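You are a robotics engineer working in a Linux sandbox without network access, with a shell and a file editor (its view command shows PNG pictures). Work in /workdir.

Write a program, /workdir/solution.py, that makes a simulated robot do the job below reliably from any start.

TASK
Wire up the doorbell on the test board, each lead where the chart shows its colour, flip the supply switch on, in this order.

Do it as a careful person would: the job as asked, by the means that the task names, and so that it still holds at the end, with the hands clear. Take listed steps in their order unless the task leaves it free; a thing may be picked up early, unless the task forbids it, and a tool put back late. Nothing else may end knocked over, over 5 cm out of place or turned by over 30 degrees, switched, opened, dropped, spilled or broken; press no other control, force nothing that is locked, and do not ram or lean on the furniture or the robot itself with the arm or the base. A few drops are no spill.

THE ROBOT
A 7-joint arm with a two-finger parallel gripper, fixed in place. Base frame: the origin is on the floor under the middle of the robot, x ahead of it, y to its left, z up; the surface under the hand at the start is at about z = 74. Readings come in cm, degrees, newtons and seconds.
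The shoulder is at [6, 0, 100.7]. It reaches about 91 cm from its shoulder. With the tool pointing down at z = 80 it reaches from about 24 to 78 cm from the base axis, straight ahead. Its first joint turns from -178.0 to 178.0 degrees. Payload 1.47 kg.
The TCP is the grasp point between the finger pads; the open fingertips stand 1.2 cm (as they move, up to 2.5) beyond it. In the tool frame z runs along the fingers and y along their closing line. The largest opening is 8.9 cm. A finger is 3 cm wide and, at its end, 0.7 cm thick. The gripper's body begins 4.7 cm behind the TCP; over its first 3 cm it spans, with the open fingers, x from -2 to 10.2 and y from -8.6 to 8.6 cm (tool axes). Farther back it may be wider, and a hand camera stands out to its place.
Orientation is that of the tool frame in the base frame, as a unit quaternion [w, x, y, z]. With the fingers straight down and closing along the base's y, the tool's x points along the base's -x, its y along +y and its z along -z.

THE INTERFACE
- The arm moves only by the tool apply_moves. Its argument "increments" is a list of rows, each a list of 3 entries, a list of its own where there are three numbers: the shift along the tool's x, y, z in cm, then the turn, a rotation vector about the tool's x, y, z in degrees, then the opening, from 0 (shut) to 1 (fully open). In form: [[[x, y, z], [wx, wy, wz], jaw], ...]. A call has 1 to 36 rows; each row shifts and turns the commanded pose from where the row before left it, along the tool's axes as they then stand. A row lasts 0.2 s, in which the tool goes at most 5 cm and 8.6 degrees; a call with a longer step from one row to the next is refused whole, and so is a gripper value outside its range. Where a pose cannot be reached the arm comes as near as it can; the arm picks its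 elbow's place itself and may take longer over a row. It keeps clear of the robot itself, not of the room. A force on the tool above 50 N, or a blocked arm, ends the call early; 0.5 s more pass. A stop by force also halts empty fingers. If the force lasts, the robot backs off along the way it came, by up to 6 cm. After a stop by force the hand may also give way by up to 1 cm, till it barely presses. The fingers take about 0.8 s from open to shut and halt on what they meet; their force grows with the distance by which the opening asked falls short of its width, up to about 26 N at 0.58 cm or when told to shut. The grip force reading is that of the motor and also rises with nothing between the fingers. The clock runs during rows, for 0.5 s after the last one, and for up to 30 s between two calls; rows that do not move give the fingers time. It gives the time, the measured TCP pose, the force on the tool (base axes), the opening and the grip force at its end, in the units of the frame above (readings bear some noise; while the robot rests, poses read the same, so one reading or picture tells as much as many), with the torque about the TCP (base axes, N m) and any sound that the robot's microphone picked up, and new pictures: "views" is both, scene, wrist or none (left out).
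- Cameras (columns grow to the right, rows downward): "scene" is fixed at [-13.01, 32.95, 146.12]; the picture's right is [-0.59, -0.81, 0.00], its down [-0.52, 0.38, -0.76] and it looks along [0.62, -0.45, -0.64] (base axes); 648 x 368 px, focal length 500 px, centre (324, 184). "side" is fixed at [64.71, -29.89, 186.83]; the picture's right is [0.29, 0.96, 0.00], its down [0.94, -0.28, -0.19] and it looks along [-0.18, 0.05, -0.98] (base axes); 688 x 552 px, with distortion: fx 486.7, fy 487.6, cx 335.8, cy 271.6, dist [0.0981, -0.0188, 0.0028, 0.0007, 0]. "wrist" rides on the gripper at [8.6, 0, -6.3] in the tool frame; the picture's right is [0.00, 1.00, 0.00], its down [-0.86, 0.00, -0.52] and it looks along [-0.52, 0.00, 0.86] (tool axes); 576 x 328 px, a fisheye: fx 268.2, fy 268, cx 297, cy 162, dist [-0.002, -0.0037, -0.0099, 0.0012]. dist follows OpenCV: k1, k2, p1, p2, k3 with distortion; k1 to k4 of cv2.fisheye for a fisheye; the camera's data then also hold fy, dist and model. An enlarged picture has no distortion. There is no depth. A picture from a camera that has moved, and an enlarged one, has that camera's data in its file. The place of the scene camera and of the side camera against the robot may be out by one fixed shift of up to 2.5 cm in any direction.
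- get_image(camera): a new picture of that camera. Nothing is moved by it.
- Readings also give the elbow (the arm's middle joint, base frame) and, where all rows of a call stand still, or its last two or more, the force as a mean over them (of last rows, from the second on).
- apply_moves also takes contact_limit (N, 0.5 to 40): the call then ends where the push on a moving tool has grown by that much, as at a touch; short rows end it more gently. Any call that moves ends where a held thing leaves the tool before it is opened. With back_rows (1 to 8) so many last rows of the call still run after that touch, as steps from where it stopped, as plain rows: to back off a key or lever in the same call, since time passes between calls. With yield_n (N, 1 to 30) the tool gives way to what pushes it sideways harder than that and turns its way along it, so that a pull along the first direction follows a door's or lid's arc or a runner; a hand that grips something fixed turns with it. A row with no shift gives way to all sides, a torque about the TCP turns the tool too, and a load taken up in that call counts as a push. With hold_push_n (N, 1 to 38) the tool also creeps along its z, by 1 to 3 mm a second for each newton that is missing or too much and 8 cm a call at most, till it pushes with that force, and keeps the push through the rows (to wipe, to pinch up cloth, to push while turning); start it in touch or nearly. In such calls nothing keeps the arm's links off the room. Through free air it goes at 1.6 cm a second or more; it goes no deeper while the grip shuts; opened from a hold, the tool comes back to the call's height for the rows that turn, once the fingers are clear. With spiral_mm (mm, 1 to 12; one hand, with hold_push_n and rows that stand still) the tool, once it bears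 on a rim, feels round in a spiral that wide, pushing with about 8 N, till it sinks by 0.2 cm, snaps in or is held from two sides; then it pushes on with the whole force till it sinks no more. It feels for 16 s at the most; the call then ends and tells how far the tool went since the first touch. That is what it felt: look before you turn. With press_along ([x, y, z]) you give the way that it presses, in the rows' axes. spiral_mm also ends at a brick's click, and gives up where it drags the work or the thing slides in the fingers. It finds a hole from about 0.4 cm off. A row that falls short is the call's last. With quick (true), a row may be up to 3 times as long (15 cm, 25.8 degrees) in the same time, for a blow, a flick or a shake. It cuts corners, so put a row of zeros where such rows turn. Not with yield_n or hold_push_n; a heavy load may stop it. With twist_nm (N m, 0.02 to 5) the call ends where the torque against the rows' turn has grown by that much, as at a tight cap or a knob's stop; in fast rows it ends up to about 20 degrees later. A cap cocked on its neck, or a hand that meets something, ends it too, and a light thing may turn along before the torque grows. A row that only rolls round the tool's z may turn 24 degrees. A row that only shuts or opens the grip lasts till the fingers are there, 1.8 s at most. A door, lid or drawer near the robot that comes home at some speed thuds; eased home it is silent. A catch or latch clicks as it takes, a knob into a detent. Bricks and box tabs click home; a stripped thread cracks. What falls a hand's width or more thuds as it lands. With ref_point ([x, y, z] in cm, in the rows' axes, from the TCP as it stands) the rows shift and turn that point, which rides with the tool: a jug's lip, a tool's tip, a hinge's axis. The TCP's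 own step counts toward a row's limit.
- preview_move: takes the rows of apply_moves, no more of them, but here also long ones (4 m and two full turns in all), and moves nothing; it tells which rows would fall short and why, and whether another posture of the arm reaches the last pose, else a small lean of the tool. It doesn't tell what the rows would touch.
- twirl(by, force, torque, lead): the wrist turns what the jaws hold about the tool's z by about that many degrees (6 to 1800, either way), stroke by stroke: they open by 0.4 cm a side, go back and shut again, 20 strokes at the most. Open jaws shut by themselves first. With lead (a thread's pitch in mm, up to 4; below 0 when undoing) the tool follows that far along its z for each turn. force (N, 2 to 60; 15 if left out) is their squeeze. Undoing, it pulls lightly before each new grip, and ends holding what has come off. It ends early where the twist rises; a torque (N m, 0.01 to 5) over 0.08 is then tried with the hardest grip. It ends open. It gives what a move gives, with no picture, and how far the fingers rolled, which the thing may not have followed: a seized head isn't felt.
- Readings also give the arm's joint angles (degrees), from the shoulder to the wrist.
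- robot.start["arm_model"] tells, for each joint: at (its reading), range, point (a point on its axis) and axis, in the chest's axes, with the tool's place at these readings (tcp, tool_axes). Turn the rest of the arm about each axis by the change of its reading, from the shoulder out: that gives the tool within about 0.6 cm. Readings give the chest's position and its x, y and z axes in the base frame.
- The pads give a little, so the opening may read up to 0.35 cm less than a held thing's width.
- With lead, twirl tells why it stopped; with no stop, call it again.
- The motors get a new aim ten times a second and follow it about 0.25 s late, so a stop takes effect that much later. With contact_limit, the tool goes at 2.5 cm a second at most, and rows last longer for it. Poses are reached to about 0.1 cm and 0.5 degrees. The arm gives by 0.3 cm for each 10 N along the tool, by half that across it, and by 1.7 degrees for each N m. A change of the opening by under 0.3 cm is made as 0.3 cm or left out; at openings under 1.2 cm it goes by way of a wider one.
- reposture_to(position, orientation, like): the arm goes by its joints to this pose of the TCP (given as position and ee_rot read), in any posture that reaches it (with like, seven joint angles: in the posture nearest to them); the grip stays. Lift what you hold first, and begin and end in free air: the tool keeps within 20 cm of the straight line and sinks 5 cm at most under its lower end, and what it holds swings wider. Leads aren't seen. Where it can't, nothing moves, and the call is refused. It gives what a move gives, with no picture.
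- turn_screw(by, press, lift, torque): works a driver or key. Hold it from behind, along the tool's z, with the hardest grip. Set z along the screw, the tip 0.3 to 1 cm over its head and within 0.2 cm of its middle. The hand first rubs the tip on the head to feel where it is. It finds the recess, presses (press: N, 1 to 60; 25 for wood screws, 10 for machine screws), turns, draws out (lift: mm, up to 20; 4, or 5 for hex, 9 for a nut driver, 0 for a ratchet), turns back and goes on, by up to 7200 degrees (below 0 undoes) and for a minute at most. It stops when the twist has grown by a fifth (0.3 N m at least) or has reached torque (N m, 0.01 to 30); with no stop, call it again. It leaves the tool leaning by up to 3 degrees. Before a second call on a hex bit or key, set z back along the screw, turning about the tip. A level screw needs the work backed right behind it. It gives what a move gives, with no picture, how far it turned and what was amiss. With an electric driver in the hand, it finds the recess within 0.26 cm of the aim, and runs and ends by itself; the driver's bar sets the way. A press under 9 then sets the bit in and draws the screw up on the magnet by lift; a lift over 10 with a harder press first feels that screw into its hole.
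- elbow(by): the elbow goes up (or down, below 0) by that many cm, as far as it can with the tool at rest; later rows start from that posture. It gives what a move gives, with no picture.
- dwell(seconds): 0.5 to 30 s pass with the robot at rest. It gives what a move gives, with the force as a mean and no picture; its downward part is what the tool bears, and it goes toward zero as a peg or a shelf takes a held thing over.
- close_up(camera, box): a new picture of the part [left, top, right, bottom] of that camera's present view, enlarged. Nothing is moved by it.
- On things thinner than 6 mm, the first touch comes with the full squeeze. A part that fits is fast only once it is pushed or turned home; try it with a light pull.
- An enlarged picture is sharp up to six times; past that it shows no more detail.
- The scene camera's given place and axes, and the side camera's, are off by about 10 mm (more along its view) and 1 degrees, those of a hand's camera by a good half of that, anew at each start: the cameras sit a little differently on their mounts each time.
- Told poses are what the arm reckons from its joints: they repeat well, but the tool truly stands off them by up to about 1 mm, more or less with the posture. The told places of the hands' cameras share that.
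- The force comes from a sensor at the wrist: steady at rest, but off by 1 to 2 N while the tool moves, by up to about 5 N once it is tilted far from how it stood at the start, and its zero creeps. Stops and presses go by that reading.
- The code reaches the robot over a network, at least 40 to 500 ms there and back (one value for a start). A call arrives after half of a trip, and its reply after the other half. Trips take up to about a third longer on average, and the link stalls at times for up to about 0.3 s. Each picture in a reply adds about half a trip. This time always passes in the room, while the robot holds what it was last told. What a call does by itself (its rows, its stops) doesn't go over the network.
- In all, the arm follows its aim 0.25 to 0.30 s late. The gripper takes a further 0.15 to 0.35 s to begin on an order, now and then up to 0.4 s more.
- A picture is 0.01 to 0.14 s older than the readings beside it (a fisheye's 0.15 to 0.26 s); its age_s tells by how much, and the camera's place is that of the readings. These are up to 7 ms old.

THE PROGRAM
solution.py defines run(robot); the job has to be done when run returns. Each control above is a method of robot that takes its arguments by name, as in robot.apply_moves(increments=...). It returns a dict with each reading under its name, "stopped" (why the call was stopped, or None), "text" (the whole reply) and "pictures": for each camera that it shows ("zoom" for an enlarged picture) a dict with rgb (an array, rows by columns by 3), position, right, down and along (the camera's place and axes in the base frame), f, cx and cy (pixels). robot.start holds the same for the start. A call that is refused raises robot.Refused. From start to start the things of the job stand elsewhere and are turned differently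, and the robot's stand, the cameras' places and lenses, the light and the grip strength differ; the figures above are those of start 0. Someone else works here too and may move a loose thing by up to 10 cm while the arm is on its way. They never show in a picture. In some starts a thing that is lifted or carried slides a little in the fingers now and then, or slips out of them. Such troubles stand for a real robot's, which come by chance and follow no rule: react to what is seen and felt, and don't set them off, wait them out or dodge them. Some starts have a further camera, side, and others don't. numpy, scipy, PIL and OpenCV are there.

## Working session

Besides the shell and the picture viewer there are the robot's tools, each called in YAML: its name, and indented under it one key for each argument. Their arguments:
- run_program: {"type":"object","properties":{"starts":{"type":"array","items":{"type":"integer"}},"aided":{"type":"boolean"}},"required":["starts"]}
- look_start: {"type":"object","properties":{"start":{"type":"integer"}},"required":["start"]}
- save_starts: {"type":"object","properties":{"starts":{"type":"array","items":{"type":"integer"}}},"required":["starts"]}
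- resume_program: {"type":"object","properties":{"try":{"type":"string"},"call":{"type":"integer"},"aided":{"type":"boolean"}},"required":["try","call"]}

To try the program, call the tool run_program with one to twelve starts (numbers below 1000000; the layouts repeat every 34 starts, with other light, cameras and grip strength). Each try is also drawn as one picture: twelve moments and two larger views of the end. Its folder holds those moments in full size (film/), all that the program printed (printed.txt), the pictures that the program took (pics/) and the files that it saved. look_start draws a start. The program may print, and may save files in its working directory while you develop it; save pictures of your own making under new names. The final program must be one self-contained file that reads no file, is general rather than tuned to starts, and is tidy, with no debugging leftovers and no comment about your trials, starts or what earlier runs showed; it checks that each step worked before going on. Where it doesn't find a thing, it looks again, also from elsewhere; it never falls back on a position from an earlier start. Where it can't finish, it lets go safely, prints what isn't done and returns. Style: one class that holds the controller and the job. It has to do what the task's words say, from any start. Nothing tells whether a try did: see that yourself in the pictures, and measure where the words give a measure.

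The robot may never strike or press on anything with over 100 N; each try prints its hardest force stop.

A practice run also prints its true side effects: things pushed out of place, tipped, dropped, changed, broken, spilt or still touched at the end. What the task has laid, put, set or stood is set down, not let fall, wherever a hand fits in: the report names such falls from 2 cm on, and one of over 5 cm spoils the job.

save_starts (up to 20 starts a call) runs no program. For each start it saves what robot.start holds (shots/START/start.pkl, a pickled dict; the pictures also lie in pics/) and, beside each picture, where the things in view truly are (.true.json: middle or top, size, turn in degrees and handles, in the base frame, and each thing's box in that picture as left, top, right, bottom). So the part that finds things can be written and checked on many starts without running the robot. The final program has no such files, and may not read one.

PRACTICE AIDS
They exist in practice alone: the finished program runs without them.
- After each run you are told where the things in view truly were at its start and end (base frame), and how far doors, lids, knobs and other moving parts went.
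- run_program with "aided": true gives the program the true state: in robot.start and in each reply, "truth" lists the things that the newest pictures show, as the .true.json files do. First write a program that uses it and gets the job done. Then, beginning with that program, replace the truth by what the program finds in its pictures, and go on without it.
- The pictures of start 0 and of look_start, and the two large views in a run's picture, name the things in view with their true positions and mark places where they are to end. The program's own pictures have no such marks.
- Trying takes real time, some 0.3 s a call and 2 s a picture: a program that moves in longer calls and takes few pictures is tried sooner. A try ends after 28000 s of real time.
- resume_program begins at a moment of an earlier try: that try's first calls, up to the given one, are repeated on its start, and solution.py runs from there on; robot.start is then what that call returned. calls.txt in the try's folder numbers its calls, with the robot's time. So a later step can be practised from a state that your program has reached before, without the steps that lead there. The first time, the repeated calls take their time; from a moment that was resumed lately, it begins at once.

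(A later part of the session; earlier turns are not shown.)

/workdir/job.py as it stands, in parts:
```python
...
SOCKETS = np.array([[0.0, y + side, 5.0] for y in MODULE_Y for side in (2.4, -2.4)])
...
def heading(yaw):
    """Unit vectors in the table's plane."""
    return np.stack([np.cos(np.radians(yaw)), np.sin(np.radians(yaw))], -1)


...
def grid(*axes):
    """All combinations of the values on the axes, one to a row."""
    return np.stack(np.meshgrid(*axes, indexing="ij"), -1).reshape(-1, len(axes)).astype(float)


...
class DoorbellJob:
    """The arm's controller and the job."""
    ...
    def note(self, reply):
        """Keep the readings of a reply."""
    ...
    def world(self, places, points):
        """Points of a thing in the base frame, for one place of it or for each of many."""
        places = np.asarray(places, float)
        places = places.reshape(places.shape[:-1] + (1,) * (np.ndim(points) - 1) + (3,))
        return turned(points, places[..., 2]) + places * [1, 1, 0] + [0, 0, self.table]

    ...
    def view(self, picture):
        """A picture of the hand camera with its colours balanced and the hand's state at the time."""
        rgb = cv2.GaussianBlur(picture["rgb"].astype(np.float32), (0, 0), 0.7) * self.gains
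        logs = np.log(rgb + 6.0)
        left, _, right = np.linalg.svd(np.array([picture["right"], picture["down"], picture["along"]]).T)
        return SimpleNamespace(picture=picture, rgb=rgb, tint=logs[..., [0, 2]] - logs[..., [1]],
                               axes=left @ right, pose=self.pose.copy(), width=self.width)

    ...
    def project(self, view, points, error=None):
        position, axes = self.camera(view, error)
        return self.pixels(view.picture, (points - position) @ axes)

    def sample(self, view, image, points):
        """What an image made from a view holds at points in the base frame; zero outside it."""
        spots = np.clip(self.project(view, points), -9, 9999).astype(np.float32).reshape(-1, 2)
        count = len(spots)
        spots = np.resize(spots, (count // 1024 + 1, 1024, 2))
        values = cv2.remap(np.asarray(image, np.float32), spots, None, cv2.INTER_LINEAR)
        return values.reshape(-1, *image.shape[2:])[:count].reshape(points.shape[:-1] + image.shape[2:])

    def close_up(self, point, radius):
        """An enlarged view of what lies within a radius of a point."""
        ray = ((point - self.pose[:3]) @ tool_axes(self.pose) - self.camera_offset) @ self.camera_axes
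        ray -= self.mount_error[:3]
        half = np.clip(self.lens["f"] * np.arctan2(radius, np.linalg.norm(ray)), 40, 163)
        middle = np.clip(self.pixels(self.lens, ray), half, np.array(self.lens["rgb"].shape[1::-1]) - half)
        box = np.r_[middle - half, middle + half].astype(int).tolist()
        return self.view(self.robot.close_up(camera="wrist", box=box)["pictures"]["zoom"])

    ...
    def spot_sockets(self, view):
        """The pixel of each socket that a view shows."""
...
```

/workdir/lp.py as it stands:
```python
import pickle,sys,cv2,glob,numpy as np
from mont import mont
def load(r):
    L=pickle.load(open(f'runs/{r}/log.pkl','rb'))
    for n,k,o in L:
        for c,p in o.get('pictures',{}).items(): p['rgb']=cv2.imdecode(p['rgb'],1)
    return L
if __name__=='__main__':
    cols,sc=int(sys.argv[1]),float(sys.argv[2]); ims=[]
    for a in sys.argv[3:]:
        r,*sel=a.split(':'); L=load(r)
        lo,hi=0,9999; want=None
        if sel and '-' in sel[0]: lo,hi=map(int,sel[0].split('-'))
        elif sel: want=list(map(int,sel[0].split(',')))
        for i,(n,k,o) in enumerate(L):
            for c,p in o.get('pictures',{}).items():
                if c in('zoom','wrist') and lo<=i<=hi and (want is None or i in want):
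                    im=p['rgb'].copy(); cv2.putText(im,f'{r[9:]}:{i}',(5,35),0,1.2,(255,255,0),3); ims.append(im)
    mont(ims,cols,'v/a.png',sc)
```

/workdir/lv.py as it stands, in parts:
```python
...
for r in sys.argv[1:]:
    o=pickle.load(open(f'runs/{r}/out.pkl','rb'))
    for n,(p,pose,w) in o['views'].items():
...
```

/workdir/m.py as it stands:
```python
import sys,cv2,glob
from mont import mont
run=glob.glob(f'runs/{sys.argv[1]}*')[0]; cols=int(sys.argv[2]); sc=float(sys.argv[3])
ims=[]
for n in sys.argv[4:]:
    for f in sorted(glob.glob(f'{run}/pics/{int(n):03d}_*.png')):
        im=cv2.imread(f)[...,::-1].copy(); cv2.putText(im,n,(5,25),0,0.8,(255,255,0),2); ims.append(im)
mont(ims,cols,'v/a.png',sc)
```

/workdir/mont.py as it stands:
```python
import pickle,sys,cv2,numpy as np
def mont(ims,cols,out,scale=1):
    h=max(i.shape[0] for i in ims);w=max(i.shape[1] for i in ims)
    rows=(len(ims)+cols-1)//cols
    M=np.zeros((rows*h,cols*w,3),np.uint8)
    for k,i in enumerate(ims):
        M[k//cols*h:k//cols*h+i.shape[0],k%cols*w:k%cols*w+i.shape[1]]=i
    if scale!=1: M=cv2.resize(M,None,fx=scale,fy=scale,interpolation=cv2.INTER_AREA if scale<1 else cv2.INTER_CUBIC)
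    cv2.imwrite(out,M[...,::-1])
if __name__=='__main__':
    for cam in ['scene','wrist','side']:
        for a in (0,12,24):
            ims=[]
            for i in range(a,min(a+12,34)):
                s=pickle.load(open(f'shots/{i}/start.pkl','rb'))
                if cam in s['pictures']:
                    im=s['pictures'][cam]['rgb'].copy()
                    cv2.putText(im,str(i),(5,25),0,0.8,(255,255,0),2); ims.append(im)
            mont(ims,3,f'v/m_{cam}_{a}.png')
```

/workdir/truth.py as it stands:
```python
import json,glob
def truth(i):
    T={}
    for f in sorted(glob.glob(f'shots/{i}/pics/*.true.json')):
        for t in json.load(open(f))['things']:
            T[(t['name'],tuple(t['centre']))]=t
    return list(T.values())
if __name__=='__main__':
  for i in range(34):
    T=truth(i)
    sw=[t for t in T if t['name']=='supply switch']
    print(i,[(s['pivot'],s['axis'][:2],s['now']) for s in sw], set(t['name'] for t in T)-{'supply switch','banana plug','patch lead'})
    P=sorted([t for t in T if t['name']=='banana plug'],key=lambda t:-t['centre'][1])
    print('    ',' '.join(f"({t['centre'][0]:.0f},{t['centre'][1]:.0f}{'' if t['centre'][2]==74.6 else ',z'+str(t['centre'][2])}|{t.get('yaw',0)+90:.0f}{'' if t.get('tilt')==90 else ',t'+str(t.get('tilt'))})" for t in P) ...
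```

View /workdir/v/a.png

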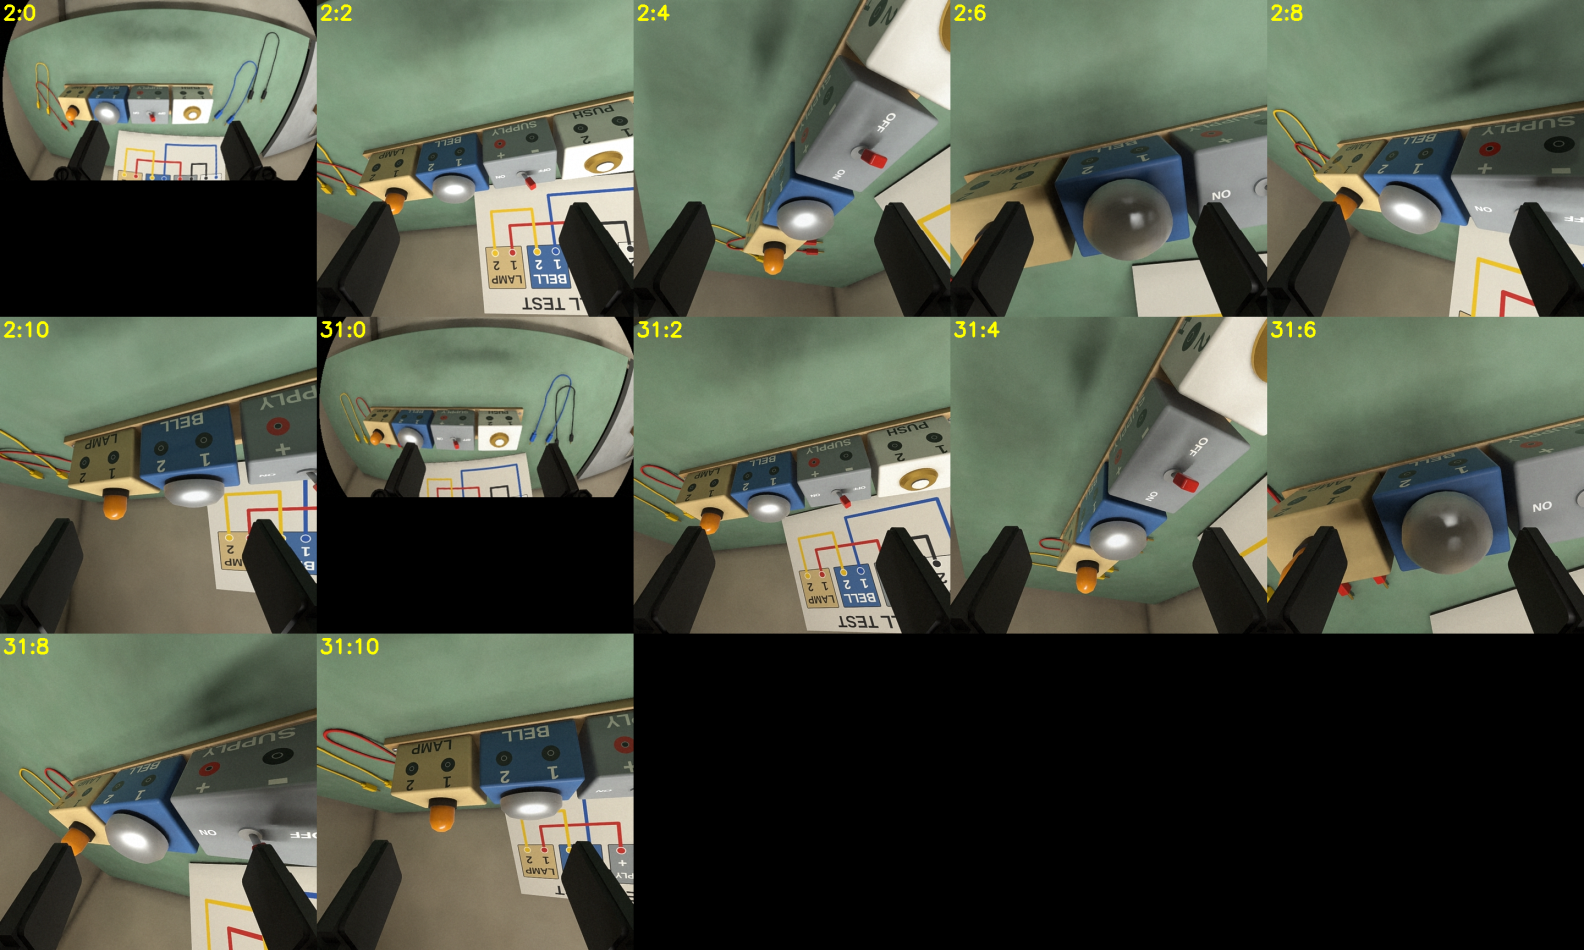

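```bash
cd /workdir; cat t_board.py | head -30; python3 t_board.py 2>&1 | tail -36 | cut -c1-100 | paste - - | head -20
```

```text
import pickle,time,numpy as np
from types import SimpleNamespace as NS
from job import *
from truth import truth
for i in range(34):
    st=pickle.load(open(f'shots/{i}/start.pkl','rb'))
    j=DoorbellJob(NS(start=st)); t=time.time()
    j.balance_colours(j.view(st['pictures']['wrist'])); v=j.view(st['pictures']['wrist'])
    b=j.spot_board(v); pv=[t for t in truth(i) if t['name']=='supply switch'][0]['pivot']
    tb=np.array([pv[0]-4.2,pv[1]-5.7,0])
    rim=grid([0.8, 3.0, 5.4, 7.6], [-4.4, -3.6, 3.6, 4.4], [MODULE_TOP])
    print(i,np.round(j.pose[3]),None if b is None else np.round(b-tb,1),np.round(j.gains,2),round(time.time()-t,1),[np.round(np.median(j.sample(v,v.tint,j.world(b,rim+[0,y,0])),0).astype(float),2).tolist() for y in MODULE_Y] if b is not None else '')
0 0.0 [-0.2  0.5 -0.4] [1.   1.   0.98] 0.1 [[-0.0, -0.02], [-0.03, 0.01], [-0.35, 0.33], [0.06, -0.	1 -360.0 [-1.2  0.9  0. ] [0.97 1.   1.07] 0.1 [[-0.02, 0.05], [-0.02, 0.03], [-0.33, 0.35], [0.1, -
2 0.0 [ 0.4 -0.1 -1.9] [1.   1.   1.03] 0.1 [[-0.01, 0.02], [-0.02, 0.02], [-0.33, 0.34], [0.11, -0.	3 -0.0 [-0.8  0.1 -2.2] [0.98 1.   1.07] 0.1 [[-0.02, 0.04], [-0.03, 0.02], [-0.33, 0.33], [0.1, -0.
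4 0.0 [-0.7  1.2  0.4] [0.92 1.   1.1 ] 0.1 [[-0.06, 0.06], [-0.03, 0.02], [-0.3, 0.33], [0.08, -0.3	5 -360.0 [-0.9 -0.3  0. ] [0.93 1.   1.11] 0.1 [[-0.04, 0.07], [-0.02, 0.04], [-0.32, 0.33], [0.06, 
6 0.0 [-1.3 -0.2 -0.8] [0.99 1.   1.05] 0.1 [[-0.01, -0.0], [-0.03, 0.02], [-0.31, 0.33], [0.03, -0.	7 0.0 [-0.2 -1.2 -0.8] [1.02 1.   0.97] 0.1 [[0.02, -0.03], [-0.02, 0.02], [-0.34, 0.35], [0.12, -0.
8 0.0 [ 0.8 -2.2  1.9] [0.99 1.   1.03] 0.1 [[-0.01, 0.03], [-0.02, 0.02], [-0.32, 0.34], [0.1, -0.3	9 -360.0 [-0.5  0.5 -0.8] [0.96 1.   1.08] 0.1 [[-0.01, 0.03], [-0.02, 0.03], [-0.33, 0.33], [0.09, 
10 0.0 [-0.6 -0.8  0.2] [0.95 1.   1.12] 0.1 [[-0.05, 0.1], [-0.03, 0.02], [-0.28, 0.3], [0.04, -0.3	11 -0.0 [-1.6 -0.7  0.4] [0.98 1.   1.07] 0.1 [[-0.02, 0.06], [-0.03, 0.02], [-0.35, 0.34], [0.09, -
12 -360.0 [-0.9 -1.5 -0.8] [0.99 1.   1.04] 0.1 [[-0.01, 0.03], [-0.03, 0.02], [-0.27, 0.28], [0.07,	13 0.0 [-1.   0.1 -0.4] [1.01 1.   1.06] 0.1 [[0.0, 0.06], [-0.02, 0.03], [-0.33, 0.36], [0.13, -0.3
14 -360.0 [-0.3  1.2  1.9] [0.97 1.   1.11] 0.1 [[-0.03, 0.07], [-0.02, 0.04], [-0.3, 0.37], [0.12, 	15 0.0 [ 0.2 -0.2 -2.2] [1.01 1.   1.02] 0.1 [[0.02, -0.01], [-0.02, 0.03], [-0.32, 0.35], [0.14, -0
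16 0.0 [ 0.1  0.1 -0.4] [1.   1.   1.05] 0.1 [[0.0, 0.01], [-0.02, 0.02], [-0.31, 0.35], [0.12, -0.3	17 -0.0 [-1.   0.3 -1.1] [1.01 1.   1.02] 0.1 [[-0.01, -0.01], [-0.02, 0.02], [-0.33, 0.34], [0.11, 
18 0.0 [-0.3 -1.5 -3. ] [0.95 1.   1.07] 0.1 [[-0.03, 0.03], [-0.03, 0.01], [-0.33, 0.33], [0.09, -0	19 -360.0 [-0.1  0.8 -1.1] [0.96 1.   1.08] 0.1 [[-0.04, 0.06], [-0.03, 0.03], [-0.34, 0.35], [0.05,
20 0.0 [-1.1 -0.3 -0.4] [0.92 1.   1.07] 0.1 [[-0.06, 0.04], [-0.03, 0.01], [-0.31, 0.32], [0.08, -0	21 0.0 [0.1 1.5 0.8] [0.98 1.   1.05] 0.1 [[-0.02, 0.05], [-0.03, 0.02], [-0.3, 0.34], [0.1, -0.31]]
22 -0.0 [-0.5 -0.6 -2.4] [0.97 1.   1.1 ] 0.1 [[-0.04, 0.08], [-0.03, -0.15], [-0.32, 0.34], [0.08, 	23 0.0 [-0.5 -0.5 -0.4] [0.96 1.   1.09] 0.1 [[-0.04, 0.07], [-0.03, 0.02], [-0.32, 0.31], [0.07, -0
24 0.0 [-1.5  1.4 -0.8] [0.96 1.   1.09] 0.1 [[-0.04, 0.07], [-0.02, 0.03], [-0.31, 0.35], [0.13, -0	25 0.0 [ 0.4 -0.9 -2.2] [0.94 1.   1.05] 0.1 [[-0.01, -0.0], [-0.01, 0.03], [-0.29, 0.34], [0.13, -0
26 -360.0 [-0.8  0.7 -0.4] [0.95 1.   1.03] 0.1 [[-0.05, 0.03], [-0.03, 0.02], [-0.31, 0.32], [-0.02	27 -360.0 [ 0.7  0.7 -3.4] [1.04 1.   1.02] 0.1 [[0.04, 0.01], [-0.02, 0.02], [-0.33, 0.34], [0.1, -
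28 -360.0 [0.1 0.1 1.5] [0.99 1.   1.04] 0.1 [[-0.01, 0.04], [-0.02, 0.03], [-0.31, 0.34], [0.1, -0.	29 -360.0 [0.2 0.4 0.4] [1.01 1.   1.05] 0.1 [[-0.02, 0.07], [-0.03, 0.03], [-0.31, 0.34], [0.1, -0.
30 0.0 [-0.8  1.   0.8] [1.05 1.   0.95] 0.1 [[0.02, -0.04], [-0.02, 0.02], [-0.35, 0.34], [0.08, -0	31 0.0 [ 0.4  0.  -3. ] [0.99 1.   1.05] 0.1 [[-0.01, 0.02], [-0.02, 0.03], [-0.34, 0.36], [0.13, -0
32 0.0 [-1.6  0.2 -4.1] [1.02 1.   0.98] 0.1 [[0.02, -0.02], [-0.03, 0.02], [-0.35, 0.34], [0.12, -0	33 0.0 [-0.3  0.8 -0.4] [0.97 1.   1.04] 0.1 [[-0.03, 0.03], [-0.03, 0.02], [-0.33, 0.33], [-0.03, -
```

```bash
cd /workdir; cat > t_sock.py <<'E'
import pickle,glob,numpy as np,os
from types import SimpleNamespace as NS
from job import *
from lp import load
from truth import truth
for r in sorted(glob.glob('runs/00[78]*')):
    r=os.path.basename(r); L=load(r); o=pickle.load(open(f'runs/{r}/out.pkl','rb'))
    if not o or r=='008_start31': continue
    j=DoorbellJob(NS(start=L[0][2])); j.gains=o['gains']; j.mount_error=o['mount']; j.board=o['board']; j.table=o['table']
    s=[]
    for n,k,x in L[1:-7]:
        if n=='close_up':
            v=j.view(x['pictures']['zoom']); seen=j.spot_sockets(v)
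            P=j.project(v,j.world(j.board,SOCKETS)); inside=((P>5)&(P<570)).all(1).sum()
            e=[np.linalg.norm(P[k]-p) for k,p in seen.items()]
            s.append(f"{len(seen)}/{inside}({max(e+[0]):.1f})")
            if 3 in seen:
                c=j.world(j.board,SOCKETS[[2,3,4],None]+0.62*np.c_[np.zeros(12), heading(np.arange(0, 360, 30))])
                s[-1]+=str(np.round(np.median(j.sample(v,v.tint,c)[...,0],1).astype(float),1).tolist()).replace(' ','')
        else: j.note(x)
    print(r,*s)
E
python3 t_sock.py
```

```text
007_start10 8/8(1.2)[-0.2,0.7,-0.2] 4/7(2.0)[-0.2,0.4,-0.2] 4/6(0.5)[-0.2,0.3,-0.2] 5/7(1.4)[-0.2,0.6,-0.2] 6/7(1.0)[-0.2,0.8,-0.2]
007_start26 8/8(0.2)[-0.2,0.7,-0.2] 2/7(0.2) 2/6(0.2) 4/7(0.2)[-0.2,0.4,-0.2] 7/7(0.3)[-0.2,0.8,-0.2]
007_start28 8/8(0.4)[-0.2,0.9,-0.2] 3/7(0.7) 6/6(0.3)[-0.2,0.5,-0.2] 5/7(1.6)[-0.2,0.5,-0.2] 7/7(0.8)[-0.2,0.9,-0.2]
007_start5 8/8(0.3)[-0.2,0.7,-0.2] 3/7(0.1) 5/6(0.4)[-0.2,0.4,-0.2] 5/7(0.5)[-0.2,0.5,-0.2] 7/7(0.2)[-0.2,0.8,-0.2]
008_start1 8/8(0.3)[-0.2,0.9,-0.2] 3/7(1.6) 4/6(1.1)[-0.2,0.6,-0.2] 4/7(0.6)[-0.2,0.5,-0.2] 6/7(0.4)[-0.2,0.9,-0.2]
008_start10 8/8(1.5)[-0.2,0.7,-0.2] 3/7(1.5)[-0.2,0.4,-0.2] 5/6(0.4)[-0.2,0.3,-0.2] 5/7(1.0)[-0.2,0.6,-0.2] 6/6(1.2)[-0.2,0.8,-0.2]
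008_start11 8/8(0.3)[-0.2,0.8,-0.2] 4/7(4.3)[-0.2,0.4,-0.2] 5/6(0.7)[-0.2,0.4,-0.2] 4/7(0.7)[-0.2,0.7,-0.2] 6/7(1.5)[-0.2,0.9,-0.2] 6/6(0.5)[-0.2,0.9,-0.2]
008_start12 8/8(0.4)[-0.2,0.9,-0.2] 3/7(0.4) 5/6(0.6)[-0.2,0.6,-0.2] 4/7(1.4)[-0.2,0.6,-0.2] 7/7(0.4)[-0.2,0.9,-0.1]
008_start22 8/8(0.2)[-0.2,0.8,-0.2] 4/7(1.3)[-0.2,0.5,-0.2] 5/6(0.5)[-0.2,0.4,-0.2] 5/7(0.8)[-0.2,0.6,-0.2] 7/7(0.2)[-0.2,0.8,-0.2] 6/6(0.3)[-0.2,0.8,-0.2]
008_start25 8/8(0.3)[-0.2,0.9,-0.2] 3/7(0.5)[-0.2,0.5,-0.2] 5/6(1.2)[-0.2,0.5,-0.2] 5/7(0.3)[-0.2,0.8,-0.2] 7/7(1.7)[-0.2,1.0,-0.1]
008_start26 8/8(0.2)[-0.2,0.7,-0.2] 3/7(0.9) 1/6(0.5) 5/7(0.2)[-0.2,0.4,-0.2] 7/7(0.2)[-0.2,0.8,-0.2] 6/6(0.3)[-0.2,0.9,-0.2] 6/7(0.5)[-0.2,0.6,-0.2]
008_start3 8/8(0.2)[-0.2,0.8,-0.2] 2/7(0.8) 4/6(0.7) 4/7(0.3)[-0.2,0.9,-0.2] 7/7(0.2)[-0.2,1.0,-0.2] 6/6(0.3)[-0.2,0.9,-0.2] 7/7(0.2)[-0.2,0.9,-0.2]
008_start7 8/8(0.3)[-0.2,1.0,-0.2] 3/7(0.6)[-0.2,0.6,-0.2] 5/6(1.2)[-0.2,0.5,-0.2] 5/7(1.9)[-0.2,0.9,-0.2] 7/7(0.6)[-0.2,1.0,-0.2]
008_start9 8/8(0.2)[-0.2,0.7,-0.2] 2/7(3.1) 4/6(1.3)[-0.2,0.5,-0.2] 5/7(0.4)[-0.2,0.5,-0.2] 7/7(0.4)[-0.2,0.9,-0.2] 6/6(0.6)[-0.2,0.9,-0.2]
```

```bash
cd /workdir; cat > dat.py <<'E'
import pickle,glob,os,cv2,numpy as np
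from types import SimpleNamespace as NS
import job
from lp import load
RUNS=['007_start5','007_start28']+[f'008_start{i}' for i in (1,3,7,9,10,11,12,22,25,26)]
def get(r):
    L=load(r); o=pickle.load(open(f'runs/{r}/out.pkl','rb'))
    j=job.DoorbellJob(NS(start=L[0][2])); j.gains=o['gains']; j.mount_error=o['mount']; j.board=o['board']; j.table=o['table']
    V={}
    for n,(p,pose,w) in o['views'].items():
        j.pose=pose.copy(); j.width=w; V[n]=j.view(dict(p,rgb=cv2.imdecode(p['rgb'],1)))
    return j,V
E
python3 - <<'E'
from dat import *
from mont import mont
mont([get(r)[1]['chart'].picture['rgb'] for r in RUNS[2:8]],3,'v/a.png',0.85)
from truth import truth
for i in range(34):
    T=truth(i)
    sw=[t for t in T if t['name']=='supply switch'][0]
    b=np.array(sw['pivot'][:2])-[4.2,5.7]
    for c in [t for t in T if t['name']=='wiring chart']: print(i,b,c)
E
```

```text
13 [52.5  4. ] {'name': 'wiring chart', 'centre': [84.9, 14.7, 87.3], 'size': [42.0, 19.3, 26.5], 'yaw': -87.0, 'tilt': 0, 'foot_top_z': [74.0, 100.5], 'box': [184, 232, 439, 356]}
16 [ 47.5 -11. ] {'name': 'wiring chart', 'centre': [80.3, -4.4, 87.3], 'size': [42.0, 19.3, 26.5], 'yaw': -103.0, 'tilt': 0, 'foot_top_z': [74.0, 100.5], 'box': [166, 202, 423, 327]}
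```

View /workdir/v/a.png

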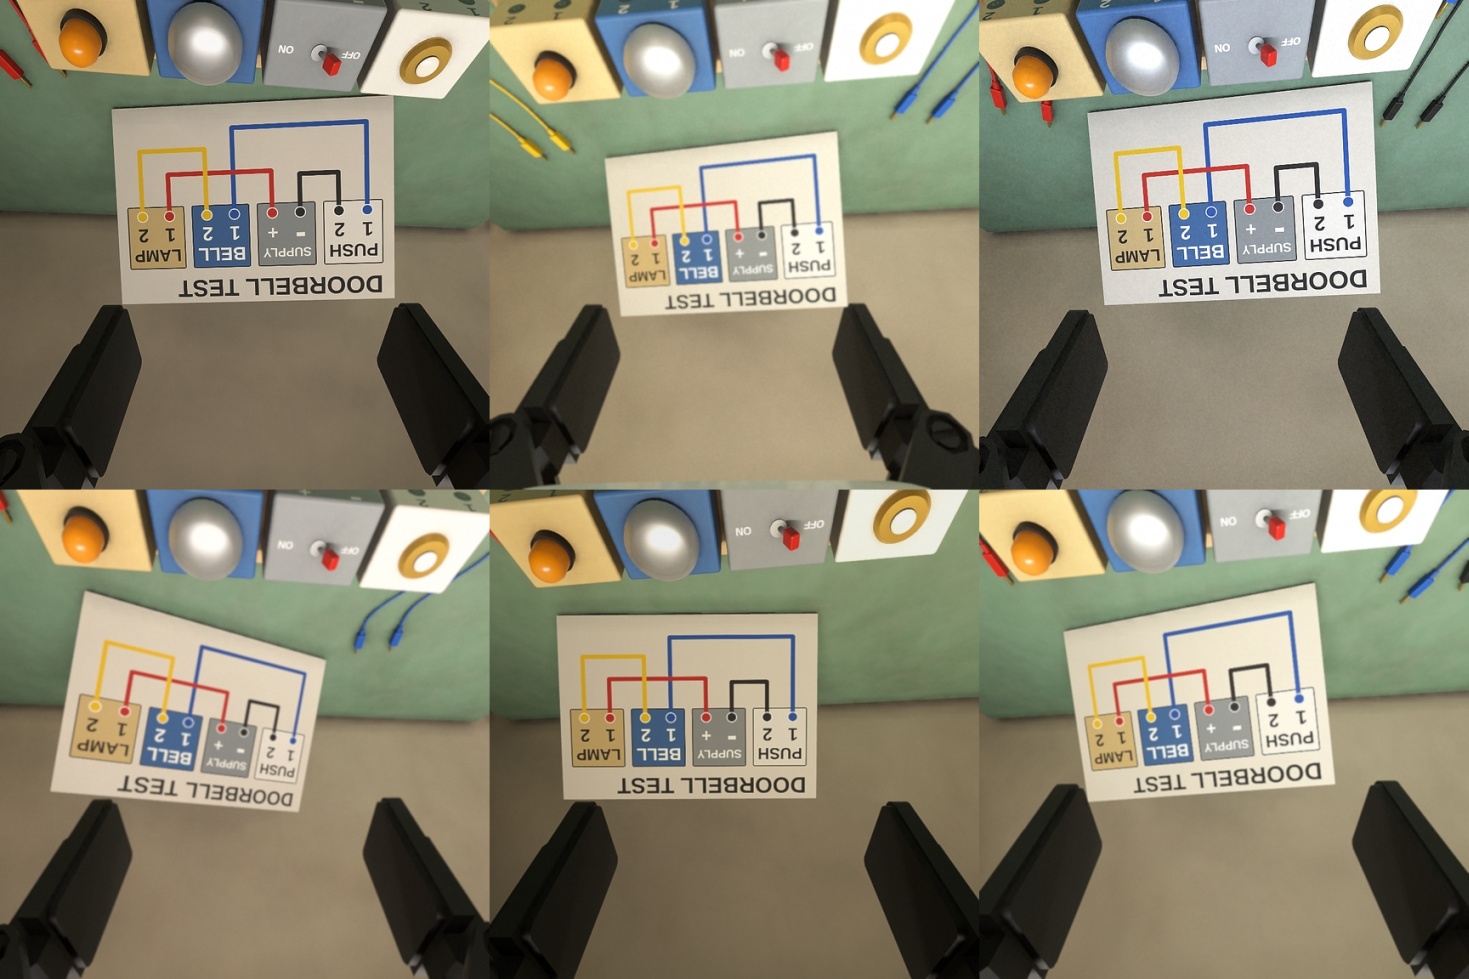

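```bash
cd /workdir; cat > t_chart0.py <<'E'
from dat import *
from job import *
from mont import mont
ims=[]
for r in RUNS[3:9]:
    j,V=get(r); v=V['chart']
    g=v.rgb.mean(-1); m=(g>0.85*np.percentile(g[150:330,200:400],70))&(np.abs(v.tint).sum(-1)<0.3)&(v.tint[...,0]>-0.07)
    m=cv2.morphologyEx(m.astype(np.uint8),cv2.MORPH_OPEN,np.ones((3,3)))
    cs,_=cv2.findContours(m,cv2.RETR_EXTERNAL,cv2.CHAIN_APPROX_NONE); c=[c for c in cs if cv2.pointPolygonTest(c,(290,260),False)>0][0]
    q=cv2.approxPolyDP(cv2.convexHull(c),12,True)[:,0].astype(float)
    if len(q)!=4: print(r,len(q)); continue
    q=q[np.argsort(q[:,1])]; q=np.vstack([q[:2][np.argsort(q[:2,0])],q[2:][np.argsort(q[2:,0])]])
    def f(x): return (j.project(v,j.world(x[:3],np.array([[0,-x[3],0],[0,x[3],0],[x[4],-x[3],x[5]],[x[4],x[3],x[5]]])))-q).ravel()
    s=least_squares(f,[j.board[0]+20,0,0,21,10,26]); print(r,np.round(s.x,1),np.round(s.fun,1), np.round(j.world(s.x[:3],[9.65,0,0]),1))
    P=grid(np.linspace(1,0,280),np.linspace(21,-21,420)); P=np.c_[P[:,0]*s.x[4],P[:,1],P[:,0]*s.x[5]]
    ims.append(j.sample(v,v.rgb,j.world(s.x[:3],P)).reshape(280,420,3).clip(0,255).astype(np.uint8))
mont(ims[:2],2,'v/a.png',1.5)
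E
python3 t_chart0.py
```

```text
008_start3 [83.1 -9.2  3.4 21.3 15.1 26. ] [-0.2 -0.4 -0.2  0.4  0.2  0.6  0.3 -0.6] [92.7 -8.7 74.1]
008_start7 [79.6 -4.8  3.8 21.7 15.1 25.9] [-1.8 -1.9 -1.6  1.9  1.7  1.8  1.8 -1.9] [89.2 -4.1 74. ]
008_start9 [ 86.9  -0.4 -16.5  21.2  15.1  26.1] [ 0.1  0.1  0.1 -0.1 -0.1  0.  -0.1 -0. ] [96.1 -3.2 74.1]
008_start10 [78.2 -8.8 -4.6 21.2 15.2 25.9] [-0.1 -0.3 -0.1  0.3  0.1  0.8  0.1 -0.8] [87.9 -9.6 74. ]
008_start11 [ 74.2 -23.1   8.3  21.3  14.4  26.1] [-0.8 -1.7 -1.3  1.6  0.6  2.5  1.4 -2.4] [ 83.8 -21.8  74. ]
008_start12 [80.2 -6.8  3.6 21.1 14.8 26.2] [-0.2 -0.3 -0.3  0.3  0.2  0.2  0.3 -0.2] [89.8 -6.2 74.1]
```

View /workdir/v/a.png

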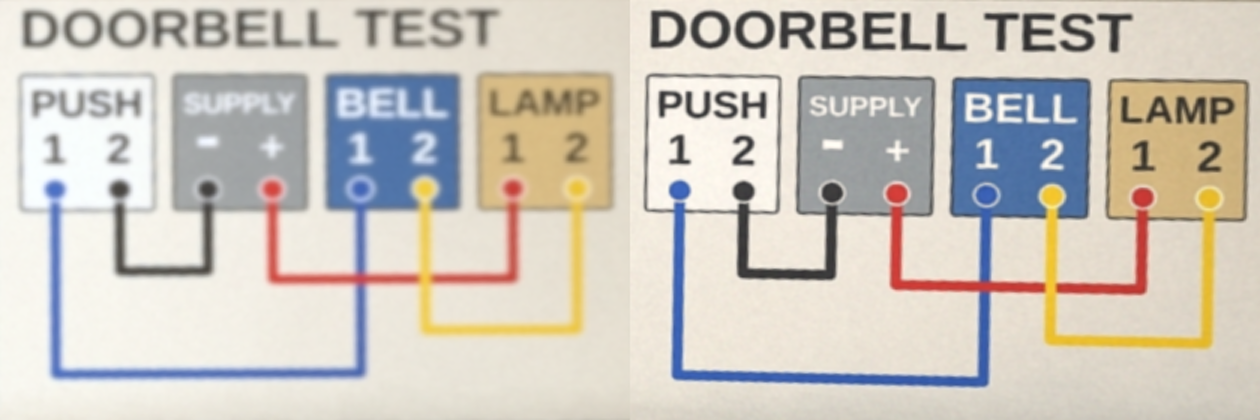

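```bash
cd /workdir; cat > t_map0.py <<'E'
from dat import *
from job import *
from mont import mont
from truth import truth
ims=[]
for r in RUNS:
    j,V=get(r); T=[t for t in truth(int(r[9:])) if t['name']=='banana plug']
    out=[]
    for s in (1,-1):
        v=V[f'side{s}']
        X=np.arange(28,-28,-0.125); Y=np.arange(22,-22,-0.125)+s*36
        im=j.sample(v,v.rgb,j.world(j.board,grid(X,Y,[0.6]))).reshape(len(X),len(Y),3)
        ims.append(im.clip(0,255).astype(np.uint8))
        for t in sorted([t for t in T if s*(t['centre'][1]-j.board[1])>0],key=lambda t:t['yaw'])[1:3]:
            pl=[*t['centre'][:2],t['yaw']+90]
            P=j.world(pl,np.array([[-0.4,0,1.3],[2.0,0,0.65],[0,2,0]]))
            ti=j.sample(v,v.tint,P).astype(float); c=j.sample(v,v.rgb,P)
            out.append(f"{ti[0,0]:.2f},{ti[0,1]:.2f},{c[0].max()/c[2,1]:.2f} pin {ti[1,0]:.2f},{ti[1,1]:.2f},{c[1,1]/c[2,1]:.2f}")
    print(r[9:],' | '.join(sorted(out)))
mont([ims[i] for i in (5,6,8,13,14,17,19,21,22,3)],5,'v/a.png',1)
E
python3 t_map0.py
```

```text
5 -0.58,0.66,1.31 pin 0.12,-0.53,0.87 | 0.04,0.02,0.31 pin 0.12,-0.57,0.73 | 0.06,-0.16,0.44 pin -0.05,-0.22,1.21 | 0.21,-3.21,1.92 pin 0.13,-0.60,0.72
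28 -0.66,0.65,1.34 pin 0.08,-0.39,0.79 | 0.04,-0.00,0.32 pin 0.07,-0.36,0.70 | 0.25,-2.44,1.85 pin 0.17,-0.62,0.90 | 1.39,-0.22,1.52 pin 0.17,-0.49,0.79
1 -0.38,0.59,1.49 pin 0.02,-0.40,0.86 | 0.06,0.03,0.31 pin 0.09,-0.57,0.62 | 0.25,-2.62,2.12 pin 0.07,-0.53,0.78 | 1.42,-0.20,2.07 pin 0.23,-0.56,0.87
3 -0.64,0.63,1.33 pin -0.03,0.03,0.80 | 0.04,-0.02,0.33 pin 0.08,-0.39,0.84 | 0.12,-1.36,1.56 pin 0.06,-0.51,0.87 | 1.46,-0.36,1.49 pin 0.26,-0.71,0.91
7 -0.64,0.64,1.42 pin 0.03,-0.43,0.87 | 0.04,-0.00,0.34 pin -0.03,-0.31,0.81 | 0.20,-2.26,1.78 pin 0.10,-0.57,0.85 | 1.38,-0.23,1.55 pin -0.03,-0.33,0.64
9 -0.65,0.66,1.35 pin -0.10,0.25,0.75 | 0.03,0.00,0.31 pin 0.09,-0.43,0.78 | 0.24,-2.09,1.97 pin 0.10,-0.48,1.53 | 1.43,-0.27,1.39 pin 0.17,-0.50,0.86
10 -0.58,0.65,1.23 pin 0.16,-0.57,0.86 | 0.03,-0.04,0.30 pin 0.03,-0.40,0.83 | 0.22,-3.33,1.71 pin 0.14,-0.62,0.70 | 1.36,-0.23,2.56 pin 0.16,-0.58,1.26
11 -0.68,0.64,1.36 pin 0.04,-0.14,0.78 | 0.01,-0.02,0.31 pin 0.01,-0.28,0.73 | 0.22,-2.45,2.02 pin 0.08,-0.47,1.32 | 1.41,-0.27,1.43 pin 0.05,-0.38,0.81
12 -0.69,0.62,1.37 pin 0.12,-0.53,0.84 | 0.00,0.01,0.53 pin 0.13,-0.53,0.97 | 0.12,-2.07,1.58 pin 0.08,-0.48,0.75 | 1.35,-0.23,1.58 pin 0.11,-0.53,1.00
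22 -0.65,0.65,1.27 pin 0.14,-0.56,0.86 | 0.01,-0.01,0.34 pin 0.12,-0.53,0.94 | 0.17,-1.91,1.62 pin 0.13,-0.53,0.74 | 1.36,-0.28,1.54 pin 0.13,-0.52,0.82
25 -0.63,0.67,1.37 pin 0.10,-0.52,0.88 | 0.06,0.01,0.35 pin 0.14,-0.68,0.66 | 0.22,-2.80,1.80 pin 0.17,-1.10,0.83 | 1.40,-0.25,1.58 pin 0.17,-0.67,0.57
26 -0.67,0.67,1.33 pin 0.10,-0.29,0.75 | 0.01,0.01,0.71 pin 0.15,-0.57,0.80 | 0.27,-2.35,2.16 pin 0.14,-0.48,1.75 | 1.43,-0.19,1.40 pin 0.18,-0.56,0.80
```

View /workdir/v/a.png

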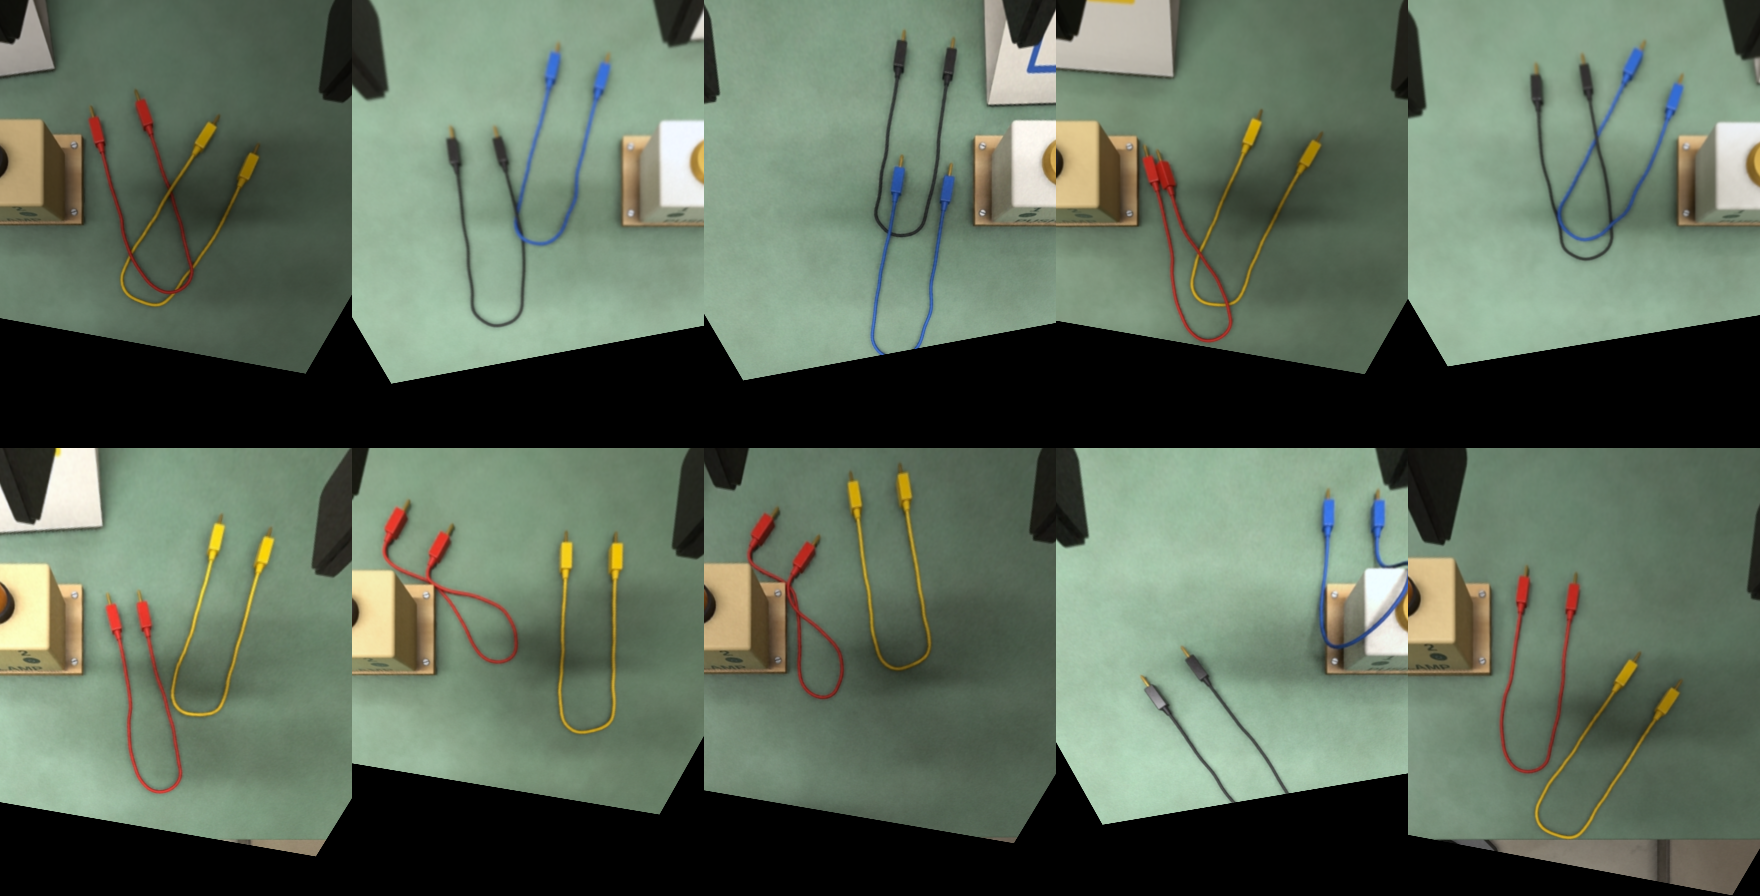

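```bash
cd /workdir; ls runs/005_start0/pics/*.png | xargs -n1 basename | tr '\n' ' '; cut -c1-150 runs/005_start0/calls.txt | head -24; python3 m.py 005 3 0.9 $(ls runs/005_start0/pics/*zoom.png | xargs -n1 basename | cut -c1-3 | head -6)
```

```text
000_scene.png 000_side.png 000_wrist.png 011_zoom.png 015_zoom.png 020_zoom.png 025_zoom.png 054_zoom.png 055_zoom.png 073_wrist.png 074_zoom.png 079_wrist.png 087_side.png 089_side.png 091_side.png 095_zoom.png 098_wrist.png 100_wrist.png 101_side.png 113_wrist.png 114_scene.png 1 2.5 s reposture_to
2 4.3 s apply_moves
3 7.4 s apply_moves
4 8.9 s apply_moves
5 9.9 s apply_moves
6 11.8 s apply_moves
7 13.4 s apply_moves
8 14.7 s apply_moves
9 14.8 s close_up
10 16.5 s apply_moves
11 19.9 s apply_moves
12 20.0 s close_up
13 22.9 s apply_moves
14 24.8 s apply_moves
15 28.2 s apply_moves
16 28.3 s close_up
17 31.2 s apply_moves
18 33.1 s apply_moves
19 36.3 s apply_moves
20 36.4 s close_up
21 39.5 s apply_moves
22 41.1 s apply_moves
23 43.2 s apply_moves
24 44.7 s apply_moves
```

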